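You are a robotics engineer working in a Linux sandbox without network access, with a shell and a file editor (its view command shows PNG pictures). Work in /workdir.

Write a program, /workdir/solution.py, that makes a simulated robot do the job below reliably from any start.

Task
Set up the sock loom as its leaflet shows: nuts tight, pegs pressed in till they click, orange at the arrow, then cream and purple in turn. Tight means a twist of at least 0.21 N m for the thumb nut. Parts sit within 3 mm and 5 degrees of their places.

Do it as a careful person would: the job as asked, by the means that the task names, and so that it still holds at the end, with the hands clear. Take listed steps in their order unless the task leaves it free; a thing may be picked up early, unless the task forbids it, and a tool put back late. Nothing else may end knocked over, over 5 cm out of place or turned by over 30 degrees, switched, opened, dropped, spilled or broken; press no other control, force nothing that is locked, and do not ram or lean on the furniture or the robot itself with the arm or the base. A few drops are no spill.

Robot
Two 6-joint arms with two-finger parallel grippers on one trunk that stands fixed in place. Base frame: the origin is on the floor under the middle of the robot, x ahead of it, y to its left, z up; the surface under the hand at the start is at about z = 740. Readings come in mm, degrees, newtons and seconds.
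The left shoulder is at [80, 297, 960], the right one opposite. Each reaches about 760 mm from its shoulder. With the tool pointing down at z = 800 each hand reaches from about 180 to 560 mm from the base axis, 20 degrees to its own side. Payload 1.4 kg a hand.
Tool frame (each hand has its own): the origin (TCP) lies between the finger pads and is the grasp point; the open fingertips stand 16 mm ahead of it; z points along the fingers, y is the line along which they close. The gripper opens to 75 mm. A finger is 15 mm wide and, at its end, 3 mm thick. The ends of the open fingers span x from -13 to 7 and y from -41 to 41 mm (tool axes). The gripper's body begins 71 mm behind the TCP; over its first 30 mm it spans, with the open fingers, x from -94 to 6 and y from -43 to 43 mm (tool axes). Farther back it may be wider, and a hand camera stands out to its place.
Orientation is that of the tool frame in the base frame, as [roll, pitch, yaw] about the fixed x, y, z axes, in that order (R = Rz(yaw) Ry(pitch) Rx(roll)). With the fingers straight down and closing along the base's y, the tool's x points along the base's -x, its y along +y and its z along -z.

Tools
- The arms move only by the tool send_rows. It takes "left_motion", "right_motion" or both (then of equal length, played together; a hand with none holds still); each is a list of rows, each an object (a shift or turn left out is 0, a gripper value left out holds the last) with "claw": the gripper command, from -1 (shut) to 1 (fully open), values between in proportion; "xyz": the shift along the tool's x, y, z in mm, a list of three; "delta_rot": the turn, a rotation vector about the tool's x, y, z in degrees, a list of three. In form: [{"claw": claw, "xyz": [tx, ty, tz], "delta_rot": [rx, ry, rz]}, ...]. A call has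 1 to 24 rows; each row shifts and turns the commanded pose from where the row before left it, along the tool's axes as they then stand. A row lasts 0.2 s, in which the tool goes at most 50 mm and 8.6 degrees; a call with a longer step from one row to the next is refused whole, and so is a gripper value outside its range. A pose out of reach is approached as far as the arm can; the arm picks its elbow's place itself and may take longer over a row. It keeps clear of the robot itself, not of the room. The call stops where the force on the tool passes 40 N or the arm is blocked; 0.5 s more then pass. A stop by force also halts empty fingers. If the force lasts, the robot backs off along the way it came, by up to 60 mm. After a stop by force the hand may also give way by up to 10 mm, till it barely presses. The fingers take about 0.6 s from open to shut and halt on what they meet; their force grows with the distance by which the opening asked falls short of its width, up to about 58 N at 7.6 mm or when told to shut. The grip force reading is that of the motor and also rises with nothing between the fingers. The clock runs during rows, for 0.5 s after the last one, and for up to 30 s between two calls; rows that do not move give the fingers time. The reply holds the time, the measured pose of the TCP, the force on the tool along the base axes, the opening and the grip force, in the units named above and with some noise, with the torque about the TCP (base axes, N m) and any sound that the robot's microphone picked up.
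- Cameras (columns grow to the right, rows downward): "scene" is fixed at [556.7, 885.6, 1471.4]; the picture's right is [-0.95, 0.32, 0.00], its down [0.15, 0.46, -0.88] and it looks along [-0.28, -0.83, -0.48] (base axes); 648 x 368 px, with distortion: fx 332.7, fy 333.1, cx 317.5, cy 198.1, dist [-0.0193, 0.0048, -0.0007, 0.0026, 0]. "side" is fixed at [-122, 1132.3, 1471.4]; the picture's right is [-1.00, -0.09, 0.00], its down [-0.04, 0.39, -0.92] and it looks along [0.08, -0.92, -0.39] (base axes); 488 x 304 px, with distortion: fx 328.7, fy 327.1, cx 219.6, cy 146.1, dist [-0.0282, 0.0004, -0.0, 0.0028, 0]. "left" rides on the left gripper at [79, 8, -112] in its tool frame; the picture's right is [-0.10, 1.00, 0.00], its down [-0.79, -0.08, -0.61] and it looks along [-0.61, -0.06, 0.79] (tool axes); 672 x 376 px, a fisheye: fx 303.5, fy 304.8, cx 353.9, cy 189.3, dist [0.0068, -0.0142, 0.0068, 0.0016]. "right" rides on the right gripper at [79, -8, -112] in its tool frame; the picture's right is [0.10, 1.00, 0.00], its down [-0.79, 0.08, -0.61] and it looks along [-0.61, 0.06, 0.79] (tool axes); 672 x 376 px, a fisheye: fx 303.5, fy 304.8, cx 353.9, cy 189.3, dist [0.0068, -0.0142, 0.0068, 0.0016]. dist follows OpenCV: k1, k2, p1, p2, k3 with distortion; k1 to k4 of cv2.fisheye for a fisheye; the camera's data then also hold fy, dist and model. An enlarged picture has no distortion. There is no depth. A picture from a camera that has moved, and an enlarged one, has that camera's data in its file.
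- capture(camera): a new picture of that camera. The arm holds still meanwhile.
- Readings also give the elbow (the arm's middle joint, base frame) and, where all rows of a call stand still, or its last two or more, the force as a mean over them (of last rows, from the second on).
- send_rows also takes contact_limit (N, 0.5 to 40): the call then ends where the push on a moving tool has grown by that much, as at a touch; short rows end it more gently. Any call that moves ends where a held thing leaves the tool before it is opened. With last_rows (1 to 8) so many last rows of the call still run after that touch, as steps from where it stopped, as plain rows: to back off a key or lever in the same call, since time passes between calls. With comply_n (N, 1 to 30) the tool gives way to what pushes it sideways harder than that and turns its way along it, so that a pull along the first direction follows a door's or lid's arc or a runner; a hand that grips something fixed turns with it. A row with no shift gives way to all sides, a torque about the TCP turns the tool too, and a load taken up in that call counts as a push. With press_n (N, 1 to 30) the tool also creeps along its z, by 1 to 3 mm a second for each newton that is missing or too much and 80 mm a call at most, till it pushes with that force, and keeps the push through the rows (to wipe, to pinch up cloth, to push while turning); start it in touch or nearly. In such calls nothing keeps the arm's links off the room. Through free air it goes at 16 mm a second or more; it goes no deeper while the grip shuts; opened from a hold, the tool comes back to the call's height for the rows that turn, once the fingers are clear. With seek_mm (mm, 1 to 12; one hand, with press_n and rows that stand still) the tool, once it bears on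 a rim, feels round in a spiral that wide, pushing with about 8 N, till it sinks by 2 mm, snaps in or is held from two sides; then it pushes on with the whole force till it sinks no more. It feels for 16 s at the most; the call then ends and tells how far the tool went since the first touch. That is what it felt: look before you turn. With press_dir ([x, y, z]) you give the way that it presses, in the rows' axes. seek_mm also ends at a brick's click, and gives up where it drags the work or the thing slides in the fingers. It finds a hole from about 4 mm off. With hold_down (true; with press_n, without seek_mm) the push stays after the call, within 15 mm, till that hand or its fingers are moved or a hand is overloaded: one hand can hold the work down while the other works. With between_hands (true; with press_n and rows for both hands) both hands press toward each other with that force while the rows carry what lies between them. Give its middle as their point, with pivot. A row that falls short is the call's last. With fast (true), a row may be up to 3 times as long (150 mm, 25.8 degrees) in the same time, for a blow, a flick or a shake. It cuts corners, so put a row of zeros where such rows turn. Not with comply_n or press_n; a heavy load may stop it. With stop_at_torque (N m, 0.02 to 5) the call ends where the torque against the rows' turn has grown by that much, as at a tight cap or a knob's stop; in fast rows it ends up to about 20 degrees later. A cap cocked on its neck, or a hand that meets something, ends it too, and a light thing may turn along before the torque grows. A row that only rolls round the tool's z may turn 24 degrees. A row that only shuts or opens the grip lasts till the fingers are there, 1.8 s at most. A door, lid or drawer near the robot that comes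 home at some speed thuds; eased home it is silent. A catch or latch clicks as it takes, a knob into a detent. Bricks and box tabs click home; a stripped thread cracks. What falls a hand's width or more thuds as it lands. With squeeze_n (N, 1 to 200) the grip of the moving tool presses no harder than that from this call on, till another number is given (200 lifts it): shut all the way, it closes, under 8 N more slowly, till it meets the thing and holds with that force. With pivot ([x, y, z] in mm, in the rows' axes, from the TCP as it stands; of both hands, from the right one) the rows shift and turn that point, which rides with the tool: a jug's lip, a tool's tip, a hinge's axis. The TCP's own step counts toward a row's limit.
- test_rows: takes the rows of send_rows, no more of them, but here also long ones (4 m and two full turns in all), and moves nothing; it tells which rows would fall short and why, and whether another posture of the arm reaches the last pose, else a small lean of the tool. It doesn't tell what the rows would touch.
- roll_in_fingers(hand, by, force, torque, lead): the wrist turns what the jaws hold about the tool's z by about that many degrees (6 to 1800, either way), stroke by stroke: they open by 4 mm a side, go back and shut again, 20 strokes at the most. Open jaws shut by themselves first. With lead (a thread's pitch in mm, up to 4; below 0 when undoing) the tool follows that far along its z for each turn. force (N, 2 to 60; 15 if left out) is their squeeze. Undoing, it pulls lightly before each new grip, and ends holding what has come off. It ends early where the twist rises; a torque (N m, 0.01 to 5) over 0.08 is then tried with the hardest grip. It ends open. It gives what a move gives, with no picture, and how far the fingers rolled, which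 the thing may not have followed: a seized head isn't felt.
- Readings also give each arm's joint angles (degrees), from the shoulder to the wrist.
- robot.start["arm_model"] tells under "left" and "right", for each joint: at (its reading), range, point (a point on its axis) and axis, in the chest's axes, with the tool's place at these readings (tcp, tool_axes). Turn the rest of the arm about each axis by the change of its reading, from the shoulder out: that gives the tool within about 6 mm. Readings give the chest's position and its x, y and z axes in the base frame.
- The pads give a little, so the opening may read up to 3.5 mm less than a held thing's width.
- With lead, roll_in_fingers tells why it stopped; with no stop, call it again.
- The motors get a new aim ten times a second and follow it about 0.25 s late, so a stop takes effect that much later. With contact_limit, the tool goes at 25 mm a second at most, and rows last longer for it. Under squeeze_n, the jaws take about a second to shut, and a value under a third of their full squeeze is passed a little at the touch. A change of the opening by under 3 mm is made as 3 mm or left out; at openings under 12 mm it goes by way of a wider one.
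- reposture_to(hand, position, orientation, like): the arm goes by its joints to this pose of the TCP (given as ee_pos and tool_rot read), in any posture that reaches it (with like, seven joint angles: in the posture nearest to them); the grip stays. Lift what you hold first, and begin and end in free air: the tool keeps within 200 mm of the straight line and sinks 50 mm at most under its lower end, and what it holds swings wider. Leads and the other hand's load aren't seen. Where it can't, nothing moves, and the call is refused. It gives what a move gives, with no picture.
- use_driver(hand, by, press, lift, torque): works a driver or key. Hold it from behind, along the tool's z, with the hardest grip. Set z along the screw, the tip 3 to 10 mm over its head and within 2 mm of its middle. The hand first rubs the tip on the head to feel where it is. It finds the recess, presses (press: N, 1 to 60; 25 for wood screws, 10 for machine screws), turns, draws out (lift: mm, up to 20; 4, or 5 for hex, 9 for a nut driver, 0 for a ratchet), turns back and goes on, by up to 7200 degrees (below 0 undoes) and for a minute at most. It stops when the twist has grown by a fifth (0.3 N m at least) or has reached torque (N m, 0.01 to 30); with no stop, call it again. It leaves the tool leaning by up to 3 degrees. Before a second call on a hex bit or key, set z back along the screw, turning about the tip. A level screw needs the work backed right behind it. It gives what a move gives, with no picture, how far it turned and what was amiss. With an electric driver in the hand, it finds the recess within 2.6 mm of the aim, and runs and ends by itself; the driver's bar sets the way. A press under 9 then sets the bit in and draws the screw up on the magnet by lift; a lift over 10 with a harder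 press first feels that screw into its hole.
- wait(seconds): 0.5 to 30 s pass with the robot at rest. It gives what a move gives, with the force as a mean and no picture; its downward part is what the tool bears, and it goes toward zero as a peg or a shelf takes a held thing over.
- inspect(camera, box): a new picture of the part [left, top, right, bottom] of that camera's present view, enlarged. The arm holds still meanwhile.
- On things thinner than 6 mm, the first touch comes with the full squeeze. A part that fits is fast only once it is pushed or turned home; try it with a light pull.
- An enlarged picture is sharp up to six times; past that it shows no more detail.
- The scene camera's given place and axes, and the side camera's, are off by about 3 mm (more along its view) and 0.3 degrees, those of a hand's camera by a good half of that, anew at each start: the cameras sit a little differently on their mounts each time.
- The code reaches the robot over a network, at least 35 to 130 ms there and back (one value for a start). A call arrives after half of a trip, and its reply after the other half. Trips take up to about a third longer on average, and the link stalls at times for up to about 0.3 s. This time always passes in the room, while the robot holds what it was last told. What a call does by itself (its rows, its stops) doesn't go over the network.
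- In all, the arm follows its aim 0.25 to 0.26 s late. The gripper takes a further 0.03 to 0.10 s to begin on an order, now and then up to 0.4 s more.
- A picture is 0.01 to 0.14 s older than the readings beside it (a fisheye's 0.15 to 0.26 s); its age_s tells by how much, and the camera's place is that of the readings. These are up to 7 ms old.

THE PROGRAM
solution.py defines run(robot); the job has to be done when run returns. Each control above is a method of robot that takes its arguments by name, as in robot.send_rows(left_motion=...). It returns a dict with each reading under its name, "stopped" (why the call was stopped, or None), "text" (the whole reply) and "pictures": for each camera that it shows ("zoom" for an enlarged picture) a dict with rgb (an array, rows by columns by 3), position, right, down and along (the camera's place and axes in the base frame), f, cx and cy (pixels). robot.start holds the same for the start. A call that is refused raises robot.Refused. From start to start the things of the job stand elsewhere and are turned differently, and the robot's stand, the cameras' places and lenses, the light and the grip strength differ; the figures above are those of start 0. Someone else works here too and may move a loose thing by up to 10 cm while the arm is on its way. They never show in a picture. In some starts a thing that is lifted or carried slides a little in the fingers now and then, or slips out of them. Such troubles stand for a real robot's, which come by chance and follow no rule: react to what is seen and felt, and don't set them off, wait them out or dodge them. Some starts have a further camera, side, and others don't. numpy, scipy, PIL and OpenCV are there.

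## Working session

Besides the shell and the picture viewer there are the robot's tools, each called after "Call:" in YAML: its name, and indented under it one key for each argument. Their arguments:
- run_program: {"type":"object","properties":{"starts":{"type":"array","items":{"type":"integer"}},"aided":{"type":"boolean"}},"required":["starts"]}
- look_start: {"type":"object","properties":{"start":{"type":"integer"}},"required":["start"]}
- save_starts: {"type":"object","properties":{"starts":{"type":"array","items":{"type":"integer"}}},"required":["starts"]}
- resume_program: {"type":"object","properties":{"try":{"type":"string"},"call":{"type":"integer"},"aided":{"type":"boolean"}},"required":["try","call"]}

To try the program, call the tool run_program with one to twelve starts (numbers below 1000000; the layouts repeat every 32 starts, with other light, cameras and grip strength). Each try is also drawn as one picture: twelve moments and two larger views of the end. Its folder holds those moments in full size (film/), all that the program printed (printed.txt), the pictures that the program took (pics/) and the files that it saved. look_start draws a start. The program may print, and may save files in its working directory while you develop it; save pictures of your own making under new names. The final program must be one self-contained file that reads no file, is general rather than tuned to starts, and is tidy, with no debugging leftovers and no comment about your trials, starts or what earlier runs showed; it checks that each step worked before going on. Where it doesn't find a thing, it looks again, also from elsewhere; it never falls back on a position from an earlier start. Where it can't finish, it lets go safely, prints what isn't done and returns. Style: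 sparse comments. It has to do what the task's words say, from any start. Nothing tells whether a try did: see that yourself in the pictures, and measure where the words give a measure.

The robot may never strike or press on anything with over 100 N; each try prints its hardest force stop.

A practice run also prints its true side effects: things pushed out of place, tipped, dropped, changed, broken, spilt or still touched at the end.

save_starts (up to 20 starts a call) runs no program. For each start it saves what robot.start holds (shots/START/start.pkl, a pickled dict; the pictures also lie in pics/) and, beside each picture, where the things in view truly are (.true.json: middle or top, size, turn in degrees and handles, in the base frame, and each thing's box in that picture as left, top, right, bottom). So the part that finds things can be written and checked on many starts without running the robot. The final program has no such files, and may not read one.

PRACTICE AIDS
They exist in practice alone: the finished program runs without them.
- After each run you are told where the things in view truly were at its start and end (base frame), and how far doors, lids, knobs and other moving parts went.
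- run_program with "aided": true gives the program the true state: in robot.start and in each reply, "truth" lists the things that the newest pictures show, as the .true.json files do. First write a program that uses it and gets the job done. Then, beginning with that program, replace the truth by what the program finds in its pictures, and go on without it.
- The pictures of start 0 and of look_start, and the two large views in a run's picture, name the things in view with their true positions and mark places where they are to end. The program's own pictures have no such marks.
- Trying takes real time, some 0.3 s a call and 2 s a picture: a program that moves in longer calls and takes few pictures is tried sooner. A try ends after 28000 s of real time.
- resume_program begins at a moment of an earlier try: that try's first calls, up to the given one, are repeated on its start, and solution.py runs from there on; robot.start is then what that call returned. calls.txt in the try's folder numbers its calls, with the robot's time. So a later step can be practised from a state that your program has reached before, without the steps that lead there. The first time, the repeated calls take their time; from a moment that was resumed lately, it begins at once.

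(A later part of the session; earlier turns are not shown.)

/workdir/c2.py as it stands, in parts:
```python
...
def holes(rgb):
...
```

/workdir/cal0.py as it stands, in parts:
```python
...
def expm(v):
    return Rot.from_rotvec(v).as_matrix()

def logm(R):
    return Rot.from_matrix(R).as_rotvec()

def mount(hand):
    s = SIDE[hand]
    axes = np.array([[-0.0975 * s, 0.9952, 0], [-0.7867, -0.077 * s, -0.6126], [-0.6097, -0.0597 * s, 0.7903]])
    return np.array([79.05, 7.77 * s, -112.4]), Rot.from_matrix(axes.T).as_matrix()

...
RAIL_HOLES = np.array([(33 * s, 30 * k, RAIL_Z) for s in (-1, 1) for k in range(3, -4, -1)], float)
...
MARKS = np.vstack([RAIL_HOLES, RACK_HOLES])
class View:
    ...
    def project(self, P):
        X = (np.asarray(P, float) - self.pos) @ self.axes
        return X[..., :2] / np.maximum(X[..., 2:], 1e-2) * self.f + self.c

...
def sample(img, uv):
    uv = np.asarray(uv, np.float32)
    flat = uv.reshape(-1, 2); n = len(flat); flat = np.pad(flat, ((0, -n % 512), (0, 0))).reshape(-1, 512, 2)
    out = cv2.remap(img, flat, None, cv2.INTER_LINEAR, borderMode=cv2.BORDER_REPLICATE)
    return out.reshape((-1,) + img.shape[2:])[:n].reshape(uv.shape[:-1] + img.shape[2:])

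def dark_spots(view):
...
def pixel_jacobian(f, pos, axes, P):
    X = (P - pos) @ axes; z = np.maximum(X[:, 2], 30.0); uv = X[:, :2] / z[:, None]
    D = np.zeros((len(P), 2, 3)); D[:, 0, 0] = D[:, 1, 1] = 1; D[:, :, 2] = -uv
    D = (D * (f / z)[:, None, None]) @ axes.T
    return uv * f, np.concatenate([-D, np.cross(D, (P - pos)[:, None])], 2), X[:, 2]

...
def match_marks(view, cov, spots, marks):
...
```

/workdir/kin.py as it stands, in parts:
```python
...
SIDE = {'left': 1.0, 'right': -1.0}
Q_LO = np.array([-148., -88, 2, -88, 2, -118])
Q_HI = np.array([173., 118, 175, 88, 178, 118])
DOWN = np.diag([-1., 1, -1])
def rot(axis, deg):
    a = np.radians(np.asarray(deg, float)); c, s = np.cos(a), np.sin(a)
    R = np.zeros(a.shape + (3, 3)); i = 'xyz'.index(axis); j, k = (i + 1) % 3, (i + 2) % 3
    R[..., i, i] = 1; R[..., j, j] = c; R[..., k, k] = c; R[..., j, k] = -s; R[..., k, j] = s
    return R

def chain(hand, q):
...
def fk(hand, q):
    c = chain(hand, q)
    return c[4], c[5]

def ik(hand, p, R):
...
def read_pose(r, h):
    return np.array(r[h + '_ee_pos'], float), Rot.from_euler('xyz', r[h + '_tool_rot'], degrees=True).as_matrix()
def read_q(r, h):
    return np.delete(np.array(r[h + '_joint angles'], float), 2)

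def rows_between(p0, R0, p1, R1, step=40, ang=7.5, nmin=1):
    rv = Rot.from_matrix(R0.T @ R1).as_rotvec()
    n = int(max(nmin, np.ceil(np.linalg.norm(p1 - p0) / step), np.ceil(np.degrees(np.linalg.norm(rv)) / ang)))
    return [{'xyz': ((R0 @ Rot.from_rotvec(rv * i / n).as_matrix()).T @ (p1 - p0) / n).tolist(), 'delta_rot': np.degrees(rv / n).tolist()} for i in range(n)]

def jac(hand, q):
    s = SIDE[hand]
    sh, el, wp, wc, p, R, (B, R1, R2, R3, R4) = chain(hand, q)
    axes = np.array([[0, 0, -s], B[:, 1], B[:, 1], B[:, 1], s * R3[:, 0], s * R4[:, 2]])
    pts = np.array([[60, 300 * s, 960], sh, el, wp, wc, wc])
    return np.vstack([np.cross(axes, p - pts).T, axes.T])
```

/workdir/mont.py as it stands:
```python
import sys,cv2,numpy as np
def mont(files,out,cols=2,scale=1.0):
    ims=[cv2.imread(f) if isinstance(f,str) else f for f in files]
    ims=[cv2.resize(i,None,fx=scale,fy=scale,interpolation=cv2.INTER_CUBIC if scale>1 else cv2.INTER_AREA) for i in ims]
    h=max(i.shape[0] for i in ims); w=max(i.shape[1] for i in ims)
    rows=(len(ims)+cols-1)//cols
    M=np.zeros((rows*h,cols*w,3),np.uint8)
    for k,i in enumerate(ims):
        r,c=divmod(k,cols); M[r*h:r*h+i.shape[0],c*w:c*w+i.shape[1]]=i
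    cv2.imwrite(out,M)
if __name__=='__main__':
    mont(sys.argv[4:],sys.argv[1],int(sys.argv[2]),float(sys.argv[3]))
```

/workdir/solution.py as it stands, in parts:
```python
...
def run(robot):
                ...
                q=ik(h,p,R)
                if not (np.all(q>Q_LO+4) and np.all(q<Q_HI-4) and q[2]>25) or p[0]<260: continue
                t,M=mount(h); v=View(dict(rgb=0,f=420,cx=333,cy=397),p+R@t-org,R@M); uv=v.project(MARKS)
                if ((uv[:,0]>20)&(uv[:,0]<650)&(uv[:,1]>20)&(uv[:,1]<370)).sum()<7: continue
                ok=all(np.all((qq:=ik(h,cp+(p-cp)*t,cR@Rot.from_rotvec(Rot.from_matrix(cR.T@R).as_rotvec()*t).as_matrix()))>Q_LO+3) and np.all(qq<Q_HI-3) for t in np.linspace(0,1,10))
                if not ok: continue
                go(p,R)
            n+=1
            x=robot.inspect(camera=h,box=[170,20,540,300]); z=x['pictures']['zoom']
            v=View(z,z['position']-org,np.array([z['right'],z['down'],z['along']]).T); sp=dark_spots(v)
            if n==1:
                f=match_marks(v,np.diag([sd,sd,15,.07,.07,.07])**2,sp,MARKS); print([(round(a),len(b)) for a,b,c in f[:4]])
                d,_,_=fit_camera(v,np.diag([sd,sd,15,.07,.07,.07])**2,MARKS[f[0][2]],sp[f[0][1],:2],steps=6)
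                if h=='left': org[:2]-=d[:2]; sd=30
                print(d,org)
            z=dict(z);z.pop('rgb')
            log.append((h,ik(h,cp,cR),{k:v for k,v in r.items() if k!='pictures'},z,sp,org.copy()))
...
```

```bash
cd /workdir
cat > arm0.py <<'E'

Q_MID = np.array([15., 35, 85, 50, 90, 0])
BAND = np.array([0.45, 1.2, 1.05, 0.9, 1.0, 0.8])
LAG = np.array([0.42, 0.07, 0.05, 0.06, 0.17, 0.12])
NOMINAL = np.array([490., -140, 0])
PRIOR_SD = np.r_[np.array([[2.5, 1.5, 1.0, 0.0], [2.5, 2.5, 1.5, 0.4], [3.0, 2.5, 1.5, 0.5], [3.0, 2.0, 1.5, 1.2], [2.5, 1.0, 1.5, 2.0], [3.0, 0.3, 0.3, 2.0]]).ravel() + 1e-3,
                 120, 120, 5, [0.7] * 3, [1.5] * 3, [0.3] * 3, [2.0] * 9]
SLOP = np.array([0.07, 0.05, 0.05, 0.08, 0.12, 0.15])

def gravity(hand, q):
    sh, el, wp, wc, p, R, (B, R1, R2, R3, R4) = chain(hand, q); s = SIDE[hand]
    masses = [(1.2, (sh + el) / 2, 1), (1.0, (el + wp) / 2, 2), (0.4, (wp + wc) / 2, 3), (0.9, wc + R @ [10, 0, 50.], 5)]
    axes = [B[..., 1]] * 3 + [s * R3[..., 0], s * R4[..., 2]]
    out = np.zeros(np.shape(q))
    for j, (axis, at) in enumerate(zip(axes, (sh, el, wp, wc, wc)), 1):
        for m, c, last in masses:
            if last >= j: out[..., j] += 0.0098 * m * ((c - at)[..., 0] * axis[..., 1] - (c - at)[..., 1] * axis[..., 0])
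    return out

def true_pose(hand, q, theta):
    a = np.radians(q - Q_MID)
    terms = np.stack([np.ones_like(a), np.sin(a), np.cos(a) - 1, gravity(hand, q)], -1)
    shape = theta.shape[:-1]; g = theta[..., 24:].reshape(shape + (7, 3, 1))
    _, _, _, _, p, R, (B, R1, R2, R3, R4) = chain(hand, q + (terms * theta[..., :24].reshape(shape + (6, 4))).sum(-1))
    p = p + (R @ g[..., 2, :, :] + R1 @ g[..., 4, :, :] + R2 @ g[..., 5, :, :] + R3 @ g[..., 6, :, :])[..., 0]
    base = np.array([60, 300 * SIDE[hand], 960.]); lean = expm(np.radians(g[..., 1, :, 0]))
    return (lean @ (p - base)[..., None])[..., 0] + base + g[..., 0, :, 0] - NOMINAL, lean @ R @ expm(np.radians(g[..., 3, :, 0]))

def to_rows(P, R):
    back = R[:-1].transpose(0, 2, 1)
    shifts = (back @ np.diff(P, axis=0)[..., None])[..., 0]; turns = np.degrees(logm(back @ R[1:]))
    return [{'xyz': s.tolist(), 'delta_rot': t.tolist()} for s, t in zip(shifts, turns)]

class Arm:
    def __init__(self, robot, hand):
        self.robot, self.hand = robot, hand
        self.theta, self.cov = np.zeros(len(PRIOR_SD)), np.diag(PRIOR_SD ** 2)
        self.mount = mount(hand); self.band = BAND * (1 + LAG); self.fix = np.zeros(6)
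        self.cmd = ik(hand, *read_pose(robot.start, hand)); self.synced = False
        self.read(robot.start)

    def read(self, r):
        self.reply = r; h = self.hand
        q = ik(h, *read_pose(r, h)); rough = read_q(r, h)
        self.motor = q if np.all(np.abs(q - rough) < 0.5) else rough
        self.q = self.motor + LAG * np.clip(self.motor - self.cmd, -BAND, BAND)
        self.width = r[h + '_width']; self.force = np.array(r[h + '_ft_force'])
        return r

    def pose(self, q=None):
        return true_pose(self.hand, (self.q if q is None else q) + self.fix, self.theta)

    def joints(self, p, R):
        q = np.broadcast_to(self.q, np.shape(p)[:-1] + (6,))
        for _ in range(5):
            (pt, Rt), (pr, Rr) = self.pose(q), fk(self.hand, q)
            turn = Rr @ np.swapaxes(Rt, -1, -2)
            out = ik(self.hand, pr + (turn @ (p - pt)[..., None])[..., 0], turn @ R)
            q = np.where(np.isfinite(out), out, [0, 70, 20, 60, 0, 0])
        return out

    def play(self, Q, rest=3, claw=None, **options):
        Q = np.vstack([self.cmd, Q]); fine = [Q[0]]
        P, R = fk(self.hand, Q)
        for a, b, row in zip(Q, Q[1:], to_rows(P, R)):
            n = int(max(np.linalg.norm(row['xyz']) / 42, np.linalg.norm(row['delta_rot']) / 7.8)) + 1
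            fine += list(np.linspace(a, b, n + 1)[1:])
        fine = np.array(fine + [Q[-1]] * rest); rows = to_rows(*fk(self.hand, fine))
        if claw is not None: rows[0]['claw'] = claw
        for i in range(0, len(rows), 24):
            r = self.robot.send_rows(**{self.hand + '_motion': rows[i:i + 24]}, **options)
            self.cmd = fine[min(i + 24, len(rows))]; self.read(r)
            if r['stopped']:
                print('STOP', r['stopped']); self.cmd = self.motor.copy(); self.synced = False; break
        return r

    def follow(self, Q, **options):
        lead, last, out = self.cmd - self.q, self.q, []
        for q in Q:
            moving = np.abs(q - last) > 0.08
            lead = np.where(moving, np.sign(q - last) * self.band, lead); last = np.where(moving, q, last)
            out.append(np.clip(last + lead, Q_LO + 0.3, Q_HI - 0.3))
        return self.play(np.array(out), **options)

    def line(self, p, R=None, step=15, **options):
        p0, R0 = self.pose(); R = R0 if R is None else R; turn = logm(R0.T @ R)
        n = int(max(np.linalg.norm(p - p0) / step, np.degrees(np.linalg.norm(turn)) / 6)) + 1
        t = np.arange(1, n + 1)[:, None] / n
        Q = self.joints(p0 + (p - p0) * t, R0 @ expm(turn * t))
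        assert np.all(np.isfinite(Q))
        return self.follow(Q, **options)

    def swing(self, p, R, **options):
        if not self.synced: self.sync()
        q = self.joints(p, R)
        return self.follow(np.array([q]), **options)

    def sync(self):
        p, R = fk(self.hand, self.motor); self.cmd = self.motor.copy()
        self.read(self.robot.reposture_to(hand=self.hand, position=p.tolist(), orientation=Rot.from_matrix(R).as_euler('xyz', degrees=True).tolist()))
        self.synced = True

    def settle(self, p, R, point=np.zeros(3), tol=0.7, tries=6):
        goal = self.joints(p, R)
        for k in range(tries):
            pt, Rt = self.pose(); miss = p + R @ point - pt - Rt @ point
            if np.linalg.norm(miss) < tol and np.degrees(np.linalg.norm(logm(Rt.T @ R))) < 1.0: break
            err = goal - self.q; way = np.sign(err); lead = (self.cmd - self.q) * way
            want = np.where(lead > 0.6 * self.band, self.cmd + err, goal + way * 0.8 * self.band)
            self.play(np.where(np.abs(err) > [0.06, 0.06, 0.06, 0.12, 0.15, 0.3], want, self.cmd), rest=1)
        pt, Rt = self.pose()
        return k, p + R @ point - pt - Rt @ point

    def grip(self, opening, **options):
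        rows = [{'claw': float(np.clip(opening / 37.5 - 1, -1, 1))}, {'xyz': [0, 0, 0]}]
        return self.read(self.robot.send_rows(**{self.hand + '_motion': rows}, **options))

    def camera(self, q, theta):
        p, R = true_pose(self.hand, q, theta)
        return p + R @ self.mount[0], R @ self.mount[1]

    def look(self, box=(170, 20, 540, 300), marks=MARKS):
        pic = self.robot.inspect(camera=self.hand, box=[float(b) for b in box])['pictures']['zoom']
        return self.locate(pic, marks)

    def locate(self, pic, marks):
        n = len(self.theta); x0 = np.r_[self.theta, np.zeros(6)]
        cov = np.zeros((n + 6, n + 6)); cov[:n, :n] = self.cov; cov[n:, n:] = np.diag(SLOP ** 2)
        def linear(x):
            X = x + np.vstack([np.zeros(n + 6), np.eye(n + 6) * 1e-2])
            pos, axes = self.camera(self.q + X[:, n:], X[:, :n])
            return pos[0], axes[0], np.hstack([pos[1:] - pos[0], logm(axes[1:] @ axes[0].T)]).T / 1e-2
        pos, axes, G = linear(x0); view = View(pic, pos, axes); self.fix = np.zeros(6)
        spots = dark_spots(view); found = match_marks(view, 2 * G @ cov @ G.T, spots, marks)
        view.marks = 0; view.spots = spots
        if not found or found[0][0] < 12 or (len(found) > 1 and found[0][0] - found[1][0] < 5 and not set(zip(*found[0][1:])) & set(zip(*found[1][1:]))): return view
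        _, I, K = found[0]; x = x0
        for _ in range(6):
            px, J, _ = pixel_jacobian(view.f, pos, axes, marks[K]); H = J.reshape(-1, 6) @ G
            r = (spots[I, :2] - view.c - px).ravel()
            if x is x0: view.before = np.abs(r).mean()
            gain = np.linalg.solve(H @ cov @ H.T + np.eye(len(r)) * 0.3 ** 2, H @ cov).T
            x = x0 + gain @ (r + H @ (x - x0)); pos, axes, G = linear(x)
        self.theta, self.fix, self.cov = x[:n], x[n:], (cov - gain @ H @ cov)[:n, :n]
        view.pos, view.axes, view.marks, view.after = pos, axes, len(I), np.abs(r).mean()
        return view

def tool(yaw=0.0, lean=0.0, side=0.0):
    return rot('z', yaw) @ rot('x', side) @ rot('y', -lean) @ DOWN
E
cat > xc.py <<'E'

np.set_printoptions(precision=1,suppress=True,linewidth=170)
VIEWS=[]
def keep(a,v,tag=''):
    VIEWS.append(dict(tag=tag,hand=a.hand,rgb=v.rgb,f=v.f,cx=v.c[0],cy=v.c[1],pos=v.pos,axes=v.axes,tool=a.pose(),width=a.width,marks=v.marks))
    print('view',len(VIEWS)-1,tag,v.marks,'%.1f %.2f'%(getattr(v,'before',0),getattr(v,'after',0)))
    pickle.dump(VIEWS,open('views.pkl','wb'))
    return v
def calib(a):
    s=SIDE[a.hand]
    a.sync(); a.line(np.array([-70,s*190,950.]),tool(0,10),step=40); keep(a,a.look())
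    for p,R in [((-20,120,880),tool(-40*s,25)),((-70,250,860),tool(10*s,0,15*s)),((-30,30,850),tool(-60*s,15)),((0,230,870),tool(60*s,30,-10*s))]:
        a.swing(np.array(p)*[1,s,1.],R); keep(a,a.look())
def info(a,tag):
    r=a.reply;h=a.hand;p,R=a.pose()
    extra=[l for l in r['text'].split('\n') if not l.startswith(('left','right','chest','time'))]
    print(tag,'t%.1f'%r['time_s'],p,'F',np.array(r.get(h+'_mean force',a.force)),'e',a.cmd-a.motor,'w',a.width,r[h+'_grasp_force'],extra)
E
cat > x1.py <<'E'
def run(robot):
    a=Arm(robot,'left'); calib(a)
    R=tool(-20,15); ball=np.array([-9,275,797.5]); pad=np.array([0,0,6.])
    p=ball-R@pad
    a.swing(p+[0,0,50],R); keep(a,a.look((250,20,450,230)),'over peg')
    a.grip(30); info(a,'open30')
    a.line(p,R); print(a.settle(p,R)); keep(a,a.look((290,90,420,230)),'at peg')
    a.grip(0); info(a,'shut'); keep(a,a.look((290,90,420,230)),'held')
    a.line(p+[0,0,50],R); info(a,'lift'); keep(a,a.look((290,90,420,230)),'lifted')
    hole=RAIL_HOLES[2]; p=hole+[0,0,44.5]-R@pad
    a.swing(p+[0,0,40],R); keep(a,a.look((220,40,480,230)),'over hole')
    a.line(p+[0,0,5],R); print(a.settle(p+[0,0,5],R));keep(a,a.look((220,40,480,230)),'over hole')
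    print(a.settle(p+[0,0,3],R));keep(a,a.look((290,90,420,230)),'over hole')
    c0=a.cmd.copy(); 
    a.line(p-[0,0,4],R,step=3); info(a,'in4'); keep(a,a.look((290,90,420,230)),'in')
    a.line(p-[0,0,12],R,step=3); info(a,'in12')
    c0=a.cmd.copy(); K=np.array([80,80,80,10,10,10.])
    for F in [3,6,9,12,15,18,21,24,27,30]:
        dq=np.degrees(jac('left',a.motor)[:3].T@[0,0,-F/1000]/K)
        a.play(c0+dq,rest=2); info(a,'F%d'%F)
    keep(a,a.look((290,90,420,230)),'pressed')
    a.play(c0); info(a,'relax'); a.grip(30); a.line(p+[0,0,40],R); keep(a,a.look((290,90,420,230)),'done')
E
cat kin.py cal0.py arm0.py xc.py x1.py > solution.py; python3 -c "import solution"
```

```text
(no output)
```

Call:
run_program:
  starts: [0]

```text
start 0: the program ran to its end; ended at 72 s after 58 calls; force stops 0; side effects: none; picture: runs/006_start0/film.png
truly, at the start (base frame, mm): loom bridge middle [257.0, 87.0, 757.0], turned 77.0 degrees; loom bridge middle [305.0, -237.0, 757.0], turned -90.0 degrees; thumb nut middle [315.0, -50.0, 758.0], turned -90.0 degrees; thumb nut middle [299.0, -102.0, 758.0], turned 110.0 degrees; loom peg middle [375.0, 328.0, 754.0], turned 88.0 degrees; loom peg middle [421.0, -482.0, 758.0], turned 11.0 degrees; loom peg middle [309.0, 139.0, 758.0], turned -177.0 degrees; loom peg middle [290.0, -312.0, 758.0], turned 176.0 degrees; loom peg middle [340.0, 268.0, 758.0], turned 76.0 degrees; loom peg middle [310.0, -447.0, 758.0], turned -99.0 degrees; loom peg middle [352.0, 151.0, 758.0], turned 109.0 degrees; loom peg middle [338.0, -336.0, 758.0], turned -95.0 degrees; loom peg middle [431.0, 185.0, 779.0], turned -90.0 degrees; loom peg middle [431.0, -365.0, 779.0], turned -90.0 degrees; loom peg middle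 [459.0, 291.0, 758.0], turned 96.0 degrees; loom peg middle [460.0, -458.0, 758.0], turned 142.0 degrees
truly, at the end (base frame, mm): loom bridge middle [257.0, 87.0, 757.0], turned 77.0 degrees; loom bridge middle [305.0, -237.0, 757.0], turned -90.0 degrees; thumb nut middle [315.0, -50.0, 758.0], turned -90.0 degrees; thumb nut middle [299.0, -102.0, 758.0], turned 110.0 degrees; loom peg middle [375.0, 328.0, 754.0], turned 90.0 degrees; loom peg middle [421.0, -482.0, 758.0], turned 11.0 degrees; loom peg middle [309.0, 139.0, 758.0], turned -177.0 degrees; loom peg middle [290.0, -312.0, 758.0], turned 176.0 degrees; loom peg middle [340.0, 268.0, 758.0], turned 76.0 degrees; loom peg middle [310.0, -447.0, 758.0], turned -99.0 degrees; loom peg middle [352.0, 151.0, 758.0], turned 109.0 degrees; loom peg middle [338.0, -336.0, 758.0], turned -95.0 degrees; loom peg middle [429.0, -76.0, 769.0], turned -154.0 degrees; loom peg middle [431.0, -365.0, 779.0], turned -90.0 degrees; loom peg middle [459.0, 291.0, 758.0], turned 96.0 degrees; loom peg middle [460.0, -458.0, 758.0], turned 142.0 degrees
view 0  18 61.8 0.08
view 1  12 4.1 0.05
view 2  7 5.5 0.04
view 3  15 3.8 0.10
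view 4  4 1.0 0.03
view 5 over peg 0 0.0 0.00
open30 t23.1 [-11.6 276.4 850.8] F [-0.7 -0.7  1.8] e [-0.4  1.1  0.6 -0.6 -0.9 -0.8] w 30.2 0.1 []
(3, array([ 0.3,  0.1, -0.4]))
view 6 at peg 0 0.0 0.00
shut t29.7 [-11.1 275.6 803.2] F [ 3.7 -1.7 -0.2] e [-0.4 -1.1  0.9 -1.  -0.7  0.5] w 12.9 58.4 []
view 7 held 0 0.0 0.00
lift t31.9 [-10.9 276.7 851. ] F [-0.5 -0.6 -2.8] e [-0.3 -1.7 -0.9  0.7  1.  -0.5] w 12.9 57.5 []
view 8 lifted 0 0.0 0.00
view 9 over hole 12 1.2 0.08
(5, array([-0.8, -0.8, -0.8]))
view 10 over hole 10 0.4 0.07
(5, array([ 1.9, -1. ,  1.1]))
view 11 over hole 0 0.0 0.00
in4 t51.4 [-36.8  31.4 820.6] F [ 0.5 -1.3  4.5] e [-0.5  1.6  0.7 -1.2 -0.6 -0.4] w 12.9 58.0 []
view 12 in 0 0.0 0.00
in12 t53.6 [-36.7  31.2 820.3] F [ 1.9 -2.7  9.1] e [-0.5  2.1  1.5 -2.5  1.2  0.5] w 12.9 58.0 []
F3 t54.8 [-36.7  31.4 819.9] F [ 2.  -3.8 11.8] e [-0.4  3.   2.1 -2.2  1.2  0.6] w 12.9 58.0 []
F6 t56.0 [-37.2  31.3 819.3] F [ 1.4 -2.8 13.9] e [-0.5  4.1  2.5 -1.7  1.1  0.5] w 12.9 57.9 []
F9 t57.3 [-37.6  31.3 818.6] F [-0.3 -1.4 16.4] e [-0.5  5.1  3.  -1.5  1.   0.5] w 12.9 58.1 []
F12 t58.5 [-37.8  31.5 818.1] F [-0.1 -2.6 19.4] e [-0.5  6.1  3.4 -1.   0.9  0.5] w 12.9 58.6 []
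F15 t59.7 [-38.   31.4 817.4] F [-0.3 -1.6 22.1] e [-0.6  7.3  3.5 -0.3  0.7  0.6] w 12.9 57.7 []
F18 t61.0 [-38.3  31.3 816.8] F [-2.5  0.6 23.7] e [-0.6  8.2  4.1 -0.   0.6  0.6] w 12.9 58.0 []
F21 t62.4 [-39.5  32.5 814.9] F [-2.8  1.4 26.4] e [-0.6  9.2  4.5  0.1  0.6  0.5] w 12.9 58.3 []
F24 t63.6 [-40.6  33.3 810. ] F [-3.7  1.3 27.9] e [-0.6  9.6  4.9  0.3  0.5  0.6] w 12.9 58.0 []
F27 t64.8 [-40.9  33.4 809.5] F [-3.2  1.6 29.9] e [-0.6 10.5  5.4  0.1  0.4  0.6] w 12.9 58.3 []
F30 t66.1 [-41.2  33.  809.1] F [-1.2 -0.5 33.1] e [-0.6 11.6  5.8  0.4  0.4  0.6] w 12.9 57.9 []
view 13 pressed 0 0.0 0.00
relax t68.3 [-36.   30.8 819.8] F [-1.9  0.4  8.1] e [-0.4  2.5  0.6 -1.5  1.3  0.2] w 12.9 58.1 []
view 14 done 3 1.8 0.06
```

```bash
cd /workdir; cat > vw.py <<'E'
import sys,pickle,cv2,numpy as np
from mont import mont
V=pickle.load(open(f'runs/{sys.argv[1]}/views.pkl','rb'));ims=[]
for i in sys.argv[4:]:
    v=V[int(i)];im=v['rgb'][::-1,::-1,::-1].copy();cv2.putText(im,i+' '+v['tag'],(10,30),0,1,(0,0,255),2);ims.append(im)
mont(ims,'v/a.png',int(sys.argv[2]),float(sys.argv[3]))
E
python3 vw.py 006_start0 4 0.62 5 6 7 8 10 11 12 13
```

```text
(no output)
```

View /workdir/v/a.png

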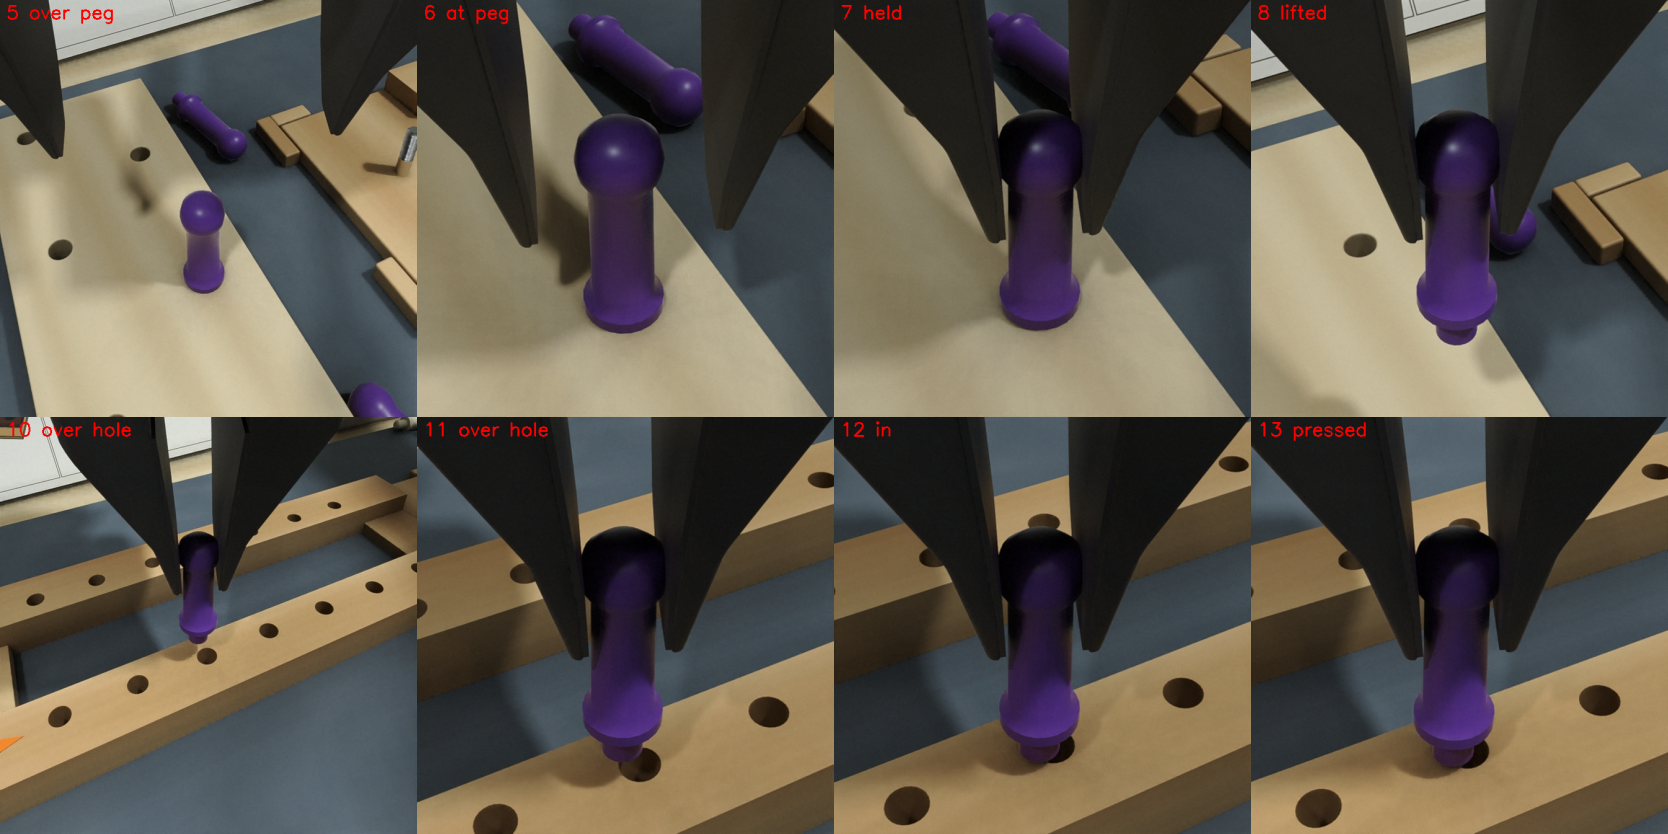

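```bash
cd /workdir; cat > x2.py <<'E'
def run(robot):
    a=Arm(robot,'left'); calib(a); a.swing(np.array([-100,330,950.]),tool(0,10))
    b=Arm(robot,'right'); calib(b)
    # side views of left gripper
    a.grip(14)
    a.swing(np.array([-60,70,880.]),tool(0,0))
    b.swing(np.array([-40,-150,900.]),tool(80,35)); keep(a,a.look()); keep(b,b.look((200,100,500,330)),'side'); VIEWS[-1]['other']=a.pose()
    b.swing(np.array([-100,-130,900.]),tool(80,50)); keep(b,b.look((150,60,550,370)),'side'); VIEWS[-1]['other']=a.pose()
    b.swing(np.array([-100,-330,950.]),tool(0,10))
    R=tool(-20,15); ball=np.array([-9,275,797.5]); pad=np.array([0,0,6.])
    p=ball-R@pad
    a.grip(30);a.swing(p+[0,0,50],R); keep(a,a.look())
    a.line(p,R); print(a.settle(p,R))
    a.grip(0); a.line(p+[0,0,50],R)
    hole=RAIL_HOLES[2]; p=hole+[0,0,44.5]-R@pad
    a.swing(p+[0,0,40],R); keep(a,a.look((220,40,480,230)),'over hole')
    a.line(p+[0,0,3],R); info(a,'over');keep(a,a.look((290,90,420,230)),'over hole')
    d=(a.pose()[1].T@[0,0,-1]).tolist()
    a.read(robot.send_rows(left_motion=[{'xyz':[0,0,0]}]*10,press_n=25,seek_mm=4,press_dir=d)); info(a,'seek'); print(a.reply['stopped'])
    keep(a,a.look((290,90,420,230)),'pressed')
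    a.grip(30); info(a,'open'); a.cmd=a.motor.copy(); a.line(p+[0,0,50],R); a.sync(); keep(a,a.look((250,40,450,230)),'done')
    # light grip
    R=tool(6,0); ball=np.array([37.4,383,758.5]); p=ball-R@np.array([-1,0,10.])
    a.swing(p+[0,0,60],R); keep(a,a.look()); a.line(p,R); a.settle(p,R); info(a,'down')
    a.grip(0,squeeze_n=2); info(a,'shut2'); keep(a,a.look((250,0,450,230)),'shut')
    a.line(p+[0,0,60],R); info(a,'up'); keep(a,a.look((250,0,450,230)),'up')
    a.read(robot.wait(seconds=5)); keep(a,a.look((250,0,450,230)),'wait')
    a.grip(0,squeeze_n=1); info(a,'shut1');a.read(robot.wait(seconds=3)); keep(a,a.look((250,0,450,230)),'1N')
E
cat kin.py cal0.py arm0.py xc.py x2.py > solution.py; python3 -c "import solution"
```

```text
(no output)
```

Call:
run_program:
  starts: [0]

```text
start 0: the program ran to its end; ended at 115 s after 67 calls; force stops 0; side effects: none; picture: runs/007_start0/film.png
truly, at the start (base frame, mm): loom bridge middle [257.0, 87.0, 757.0], turned 77.0 degrees; loom bridge middle [305.0, -237.0, 757.0], turned -90.0 degrees; thumb nut middle [315.0, -50.0, 758.0], turned -90.0 degrees; thumb nut middle [299.0, -102.0, 758.0], turned 110.0 degrees; loom peg middle [375.0, 328.0, 754.0], turned 88.0 degrees; loom peg middle [421.0, -482.0, 758.0], turned 11.0 degrees; loom peg middle [309.0, 139.0, 758.0], turned -177.0 degrees; loom peg middle [290.0, -312.0, 758.0], turned 176.0 degrees; loom peg middle [340.0, 268.0, 758.0], turned 76.0 degrees; loom peg middle [310.0, -447.0, 758.0], turned -99.0 degrees; loom peg middle [352.0, 151.0, 758.0], turned 109.0 degrees; loom peg middle [338.0, -336.0, 758.0], turned -95.0 degrees; loom peg middle [431.0, 185.0, 779.0], turned -90.0 degrees; loom peg middle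 [431.0, -365.0, 779.0], turned -90.0 degrees; loom peg middle [459.0, 291.0, 758.0], turned 96.0 degrees; loom peg middle [460.0, -458.0, 758.0], turned 142.0 degrees
truly, at the end (base frame, mm): loom bridge middle [257.0, 87.0, 757.0], turned 77.0 degrees; loom bridge middle [305.0, -237.0, 757.0], turned -90.0 degrees; thumb nut middle [315.0, -50.0, 758.0], turned -90.0 degrees; thumb nut middle [299.0, -102.0, 758.0], turned 110.0 degrees; loom peg middle [375.0, 328.0, 754.0], turned 89.0 degrees; loom peg middle [421.0, -482.0, 758.0], turned 11.0 degrees; loom peg middle [309.0, 139.0, 758.0], turned -177.0 degrees; loom peg middle [290.0, -312.0, 758.0], turned 176.0 degrees; loom peg middle [340.0, 268.0, 758.0], turned 76.0 degrees; loom peg middle [310.0, -447.0, 758.0], turned -99.0 degrees; loom peg middle [352.0, 151.0, 758.0], turned 109.0 degrees; loom peg middle [338.0, -336.0, 758.0], turned -95.0 degrees; loom peg middle [408.0, -60.0, 787.0], turned -90.0 degrees; loom peg middle [431.0, -365.0, 779.0], turned -90.0 degrees; loom peg middle [459.0, 291.0, 758.0], turned 96.0 degrees; loom peg middle [460.0, -458.0, 758.0], turned 142.0 degrees
view 0  18 62.1 0.07
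view 1  12 3.8 0.05
view 2  7 5.2 0.06
view 3  14 3.1 0.09
view 4  4 1.2 0.03
view 5  11 58.0 0.07
view 6  12 3.4 0.07
view 7  7 3.9 0.10
view 8  15 4.7 0.10
view 9  5 1.6 0.13
view 10  13 0.8 0.08
view 11 side 12 1.7 0.12
view 12 side 11 0.8 0.16
view 13  8 2.0 0.06
(2, array([0.4, 0.2, 0.3]))
view 14 over hole 12 1.4 0.06
over t69.7 [-35.1  31.2 827.7] F [-0.1 -0.5  2.2] e [-0.4  1.6  0.6 -0.8 -0.9  0.7] w 12.9 58.3 []
view 15 over hole 0 0.0 0.00
seek t79.7 [-35.6  29.2 810.6] F [-1.1  0.8  9.6] e [-0.3  0.5 -1.2  2.2  0.3  0.5] w 12.9 57.9 ['the left tool went since the first touch: [0.3, -0.2, -9.2]', 'heard: snap', 'stopped in row 10 (left hand): it sank and bears again, or is held from two sides; the commanded pose is now the measured one']
stopped in row 10 (left hand): it sank and bears again, or is held from two sides; the commanded pose is now the measured one
view 16 pressed 0 0.0 0.00
open t81.1 [-35.9  28.9 810.9] F [ 1.2 -1.1  0.4] e [-0.3  0.5 -1.1  2.2  0.3  0.4] w 30.0 0.0 []
view 17 done 8 1.0 0.06
view 18  5 3.6 0.08
down t95.8 [ 36.  383.1 769.8] F [ 2.9 -1.2 10. ] e [-0.3  1.9  1.7 -5.2 -0.7 -0.3] w 30.0 0.1 []
shut2 t101.6 [ 36.2 383.5 769.7] F [ 2.3 -0.4  9.8] e [-0.3  2.   1.6 -5.  -0.7 -0.4] w 27.2 1.5 []
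view 19 shut 0 0.0 0.00
up t104.1 [ 34.7 382.3 824.9] F [-0.3  0.7 -2.3] e [ 0.4 -1.8 -1.   0.7 -0.7  0.5] w 0.0 28.9 []
view 20 up 0 0.0 0.00
view 21 wait 0 0.0 0.00
shut1 t111.0 [ 35.6 381.4 826.1] F [ 0.8  0.9 -2.3] e [ 0.4 -1.6 -1.   0.8 -0.6  0.5] w 0.0 28.6 []
view 22 1N 0 0.0 0.00
```

```bash
cd /workdir; python3 vw.py 007_start0 3 0.75 11 12 16 17 18 19; cat > c8.py <<'E'
exec(open('kin.py').read()+open('cal0.py').read())
V=pickle.load(open('runs/007_start0/views.pkl','rb'));ims=[]
for i in [11,12]:
    d=V[i];v=View(d,d['pos'],d['axes']);p,R=d['other'];print(R.T@(v.pos-p))
    X,Z=np.meshgrid(np.arange(-120,130,1/3),np.arange(-200,40,1/3))
    im=sample(v.rgb,v.project(p+np.stack([X,X*0-9,Z],-1)@R.T))[...,::-1]
    im=(255*(im/255.)**0.55).astype(np.uint8).copy()
    for x in range(-120,130,20): cv2.line(im,((x+120)*3,0),((x+120)*3,720),(0,0,255) if x==0 else (0,160,0),1);cv2.putText(im,str(x),((x+120)*3+2,715),0,.45,(0,255,255))
    for z in range(-200,40,20): cv2.line(im,(0,(z+200)*3),(750,(z+200)*3),(0,0,255) if z==0 else (0,160,0),1);cv2.putText(im,str(z),(2,(z+200)*3-2),0,.45,(0,255,255))
    ims.append(im)
cv2.imwrite('v/b.png',np.hstack(ims))
E
python3 c8.py
```

```text
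[ -13.80709947 -344.80087322  -65.24955698]
[  45.90459215 -333.46676424  -27.86995108]
```

View /workdir/v/a.png

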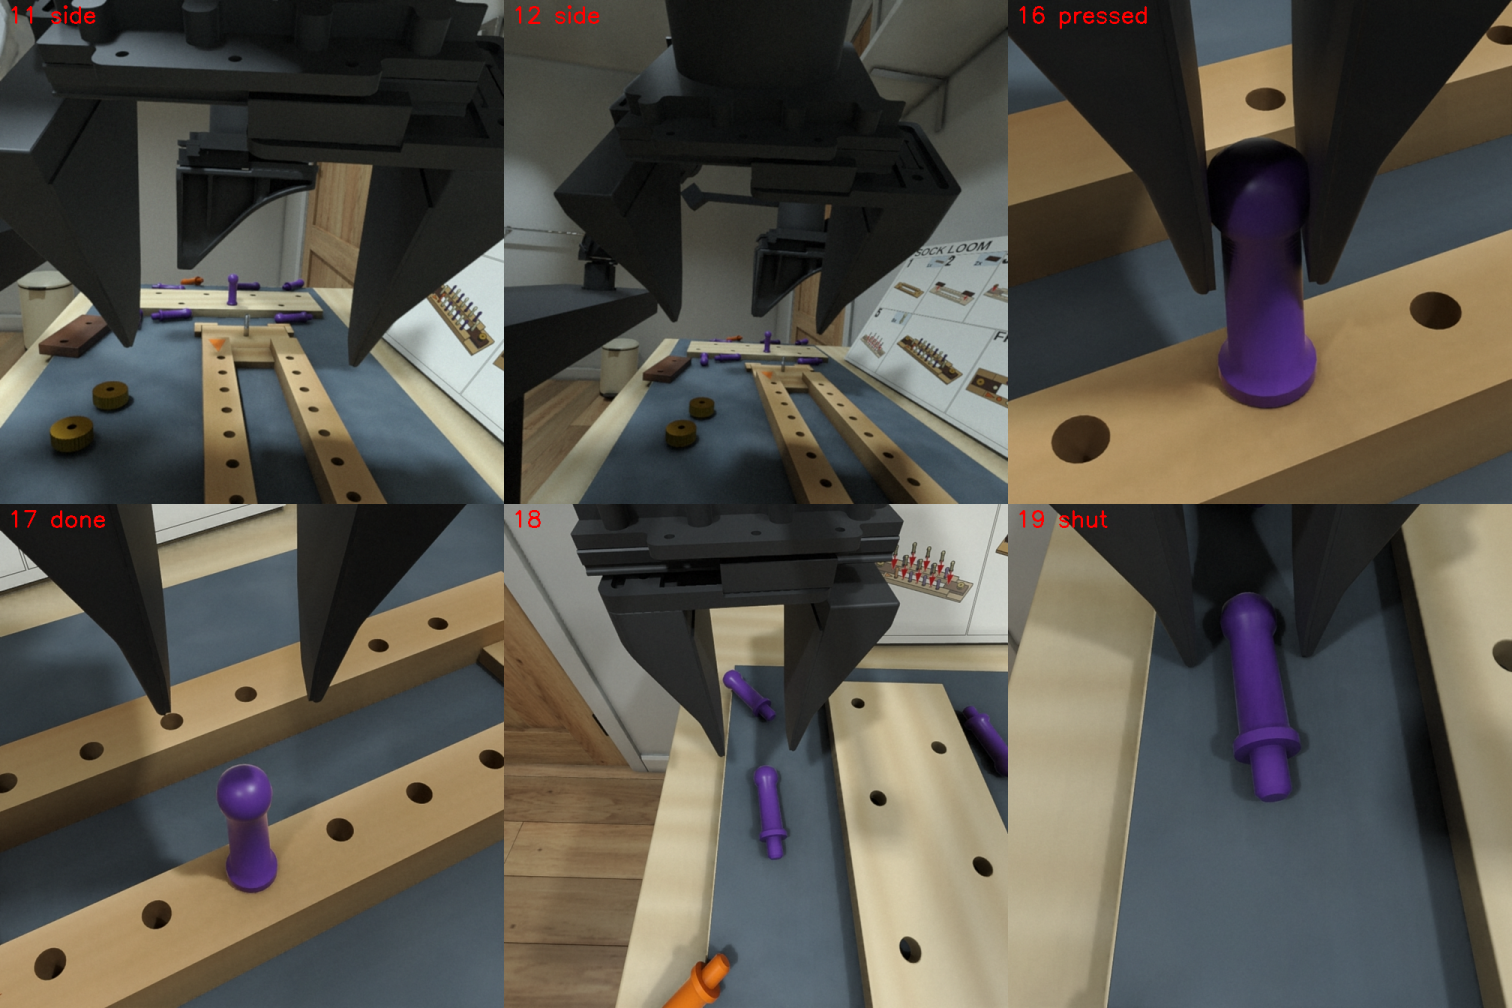

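View /workdir/v/b.png

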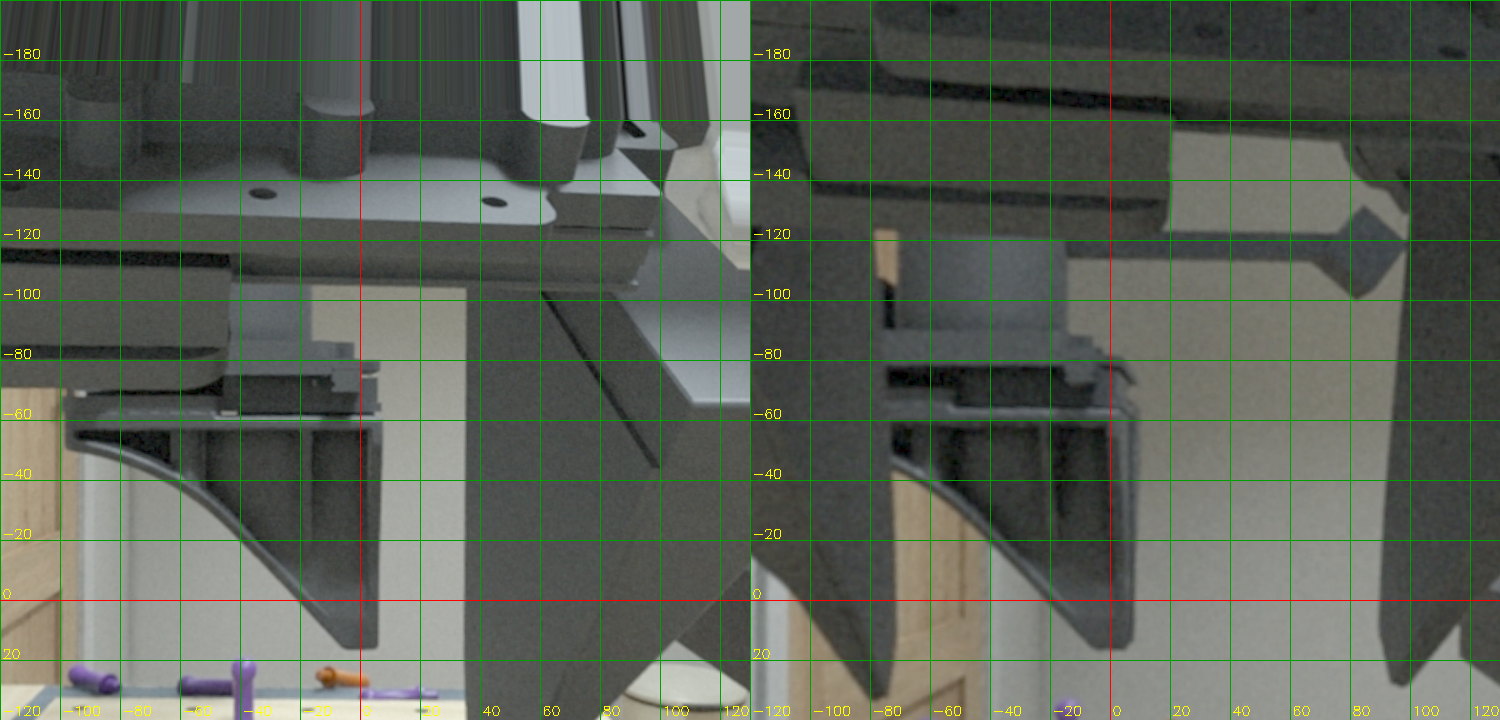

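```bash
cd /workdir
cat > x3.py <<'E'
def run(robot):
    a=Arm(robot,'left'); calib(a)
    a.grip(30)
    R=tool(6,0); ball=np.array([37.4,383,758.5]); p=ball-R@np.array([-1,0,10.])
    a.swing(p+[-20,-60,90],tool(-20,10)); keep(a,a.look()); 
    a.swing(p+[0,0,60],R); keep(a,a.look()); 
    for z in [12,8,5,3]:
        a.line(p+[0,0,z],R,step=4); info(a,'down%d'%z)
    keep(a,a.look((250,0,450,230)),'down')
    a.grip(0,squeeze_n=2); info(a,'shut2'); keep(a,a.look((250,0,450,230)),'shut')
    a.line(p+[0,0,60],R); info(a,'up'); keep(a,a.look((250,0,450,230)),'up')
    a.read(robot.wait(seconds=5)); keep(a,a.look((250,0,450,230)),'wait')
    a.grip(0,squeeze_n=1); info(a,'shut1');a.read(robot.wait(seconds=3)); keep(a,a.look((250,0,450,230)),'1N')
    for k in range(2):
        a.read(robot.send_rows(left_motion=[{'xyz':[0,0,-80]},{'xyz':[0,0,0]},{'xyz':[0,0,80]},{'xyz':[0,0,0]}]*2,fast=True)); info(a,'flick'); a.play(a.cmd); keep(a,a.look((250,0,450,230)),'flick')
E
cat kin.py cal0.py arm0.py xc.py x3.py > solution.py; python3 -c "import solution"
```

```text
(no output)
```

Call:
run_program:
  starts: [0]

```text
start 0: the program ran to its end; ended at 60 s after 36 calls; force stops 0; side effects: sl peg11 is still touched; picture: runs/008_start0/film.png
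truly, at the start (base frame, mm): loom bridge middle [257.0, 87.0, 757.0], turned 77.0 degrees; loom bridge middle [305.0, -237.0, 757.0], turned -90.0 degrees; thumb nut middle [315.0, -50.0, 758.0], turned -90.0 degrees; thumb nut middle [299.0, -102.0, 758.0], turned 110.0 degrees; loom peg middle [375.0, 328.0, 754.0], turned 88.0 degrees; loom peg middle [421.0, -482.0, 758.0], turned 11.0 degrees; loom peg middle [309.0, 139.0, 758.0], turned -177.0 degrees; loom peg middle [290.0, -312.0, 758.0], turned 176.0 degrees; loom peg middle [340.0, 268.0, 758.0], turned 76.0 degrees; loom peg middle [310.0, -447.0, 758.0], turned -99.0 degrees; loom peg middle [352.0, 151.0, 758.0], turned 109.0 degrees; loom peg middle [338.0, -336.0, 758.0], turned -95.0 degrees; loom peg middle [431.0, 185.0, 779.0], turned -90.0 degrees; loom peg middle [431.0, -365.0, 779.0], turned -90.0 degrees; loom peg middle [459.0, 291.0, 758.0], turned 96.0 degrees; loom peg middle [460.0, -458.0, 758.0], turned 142.0 degrees
truly, at the end (base frame, mm): loom bridge middle [257.0, 87.0, 757.0], turned 77.0 degrees; loom bridge middle [305.0, -237.0, 757.0], turned -90.0 degrees; thumb nut middle [315.0, -50.0, 758.0], turned -90.0 degrees; thumb nut middle [299.0, -102.0, 758.0], turned 110.0 degrees; loom peg middle [375.0, 328.0, 754.0], turned 88.0 degrees; loom peg middle [421.0, -482.0, 758.0], turned 11.0 degrees; loom peg middle [309.0, 139.0, 758.0], turned -177.0 degrees; loom peg middle [290.0, -312.0, 758.0], turned 176.0 degrees; loom peg middle [340.0, 268.0, 758.0], turned 76.0 degrees; loom peg middle [310.0, -447.0, 758.0], turned -99.0 degrees; loom peg middle [352.0, 151.0, 758.0], turned 109.0 degrees; loom peg middle [338.0, -336.0, 758.0], turned -95.0 degrees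; loom peg middle [431.0, 185.0, 779.0], turned -90.0 degrees; loom peg middle [431.0, -365.0, 779.0], turned -90.0 degrees; loom peg middle [466.0, 286.0, 837.0], turned 107.0 degrees; loom peg middle [460.0, -458.0, 758.0], turned 142.0 degrees
view 0  18 61.8 0.08
view 1  12 3.8 0.08
view 2  7 5.9 0.04
view 3  15 4.2 0.13
view 4  4 0.4 0.04
view 5  4 2.9 0.10
view 6  4 1.4 0.07
down12 t29.4 [ 35.8 384.8 781.4] F [0.2 0.5 2.2] e [ 0.6  1.8  0.3 -0.4  0.8 -0.8] w 30.2 0.0 []
down8 t31.1 [ 38.5 382.2 778. ] F [-6.8  0.7  1.3] e [ 0.4  1.6 -1.2 -0.4 -0.9 -0.6] w 30.2 0.1 []
down5 t32.7 [ 38.6 382.4 776.8] F [-5.5  1.   1.1] e [ 0.3  1.7 -1.1 -0.4  0.6  0.3] w 30.2 0.1 []
down3 t34.3 [ 34.8 382.6 771.4] F [-1.3 -0.5  2. ] e [-0.4  1.6  0.2 -0.5 -0.9 -0.8] w 30.2 0.0 []
view 7 down 0 0.0 0.00
shut2 t37.2 [ 35.2 382.6 771.1] F [-0.2 -0.7  2.9] e [-0.4  1.6  0.2 -0.3 -0.6 -0.6] w 13.7 6.5 []
view 8 shut 0 0.0 0.00
up t39.6 [ 35.7 383.7 825.7] F [ 2.   0.7 -2.6] e [ 0.5 -1.5 -1.2  1.1  0.7  0.5] w 13.7 6.4 []
view 9 up 0 0.0 0.00
view 10 wait 0 0.0 0.00
shut1 t47.2 [ 35.6 383.4 827. ] F [ 1.3  0.5 -2.3] e [ 0.4 -1.3 -1.3  1.1  0.7  0.6] w 13.7 5.5 []
view 11 1N 0 0.0 0.00
flick t53.9 [ 43.  376.7 848.2] F [-0.7  0.8  0. ] e [-0.2  0.6  0.4 -0.3  0.6  0. ] w 13.7 5.5 []
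view 12 flick 0 0.0 0.00
flick t58.9 [ 41.  378.6 850.6] F [-0.2  0.   1.2] e [-0.   1.4 -0.4 -0.1  0.6 -0.1] w 13.7 5.9 []
view 13 flick 0 0.0 0.00
```

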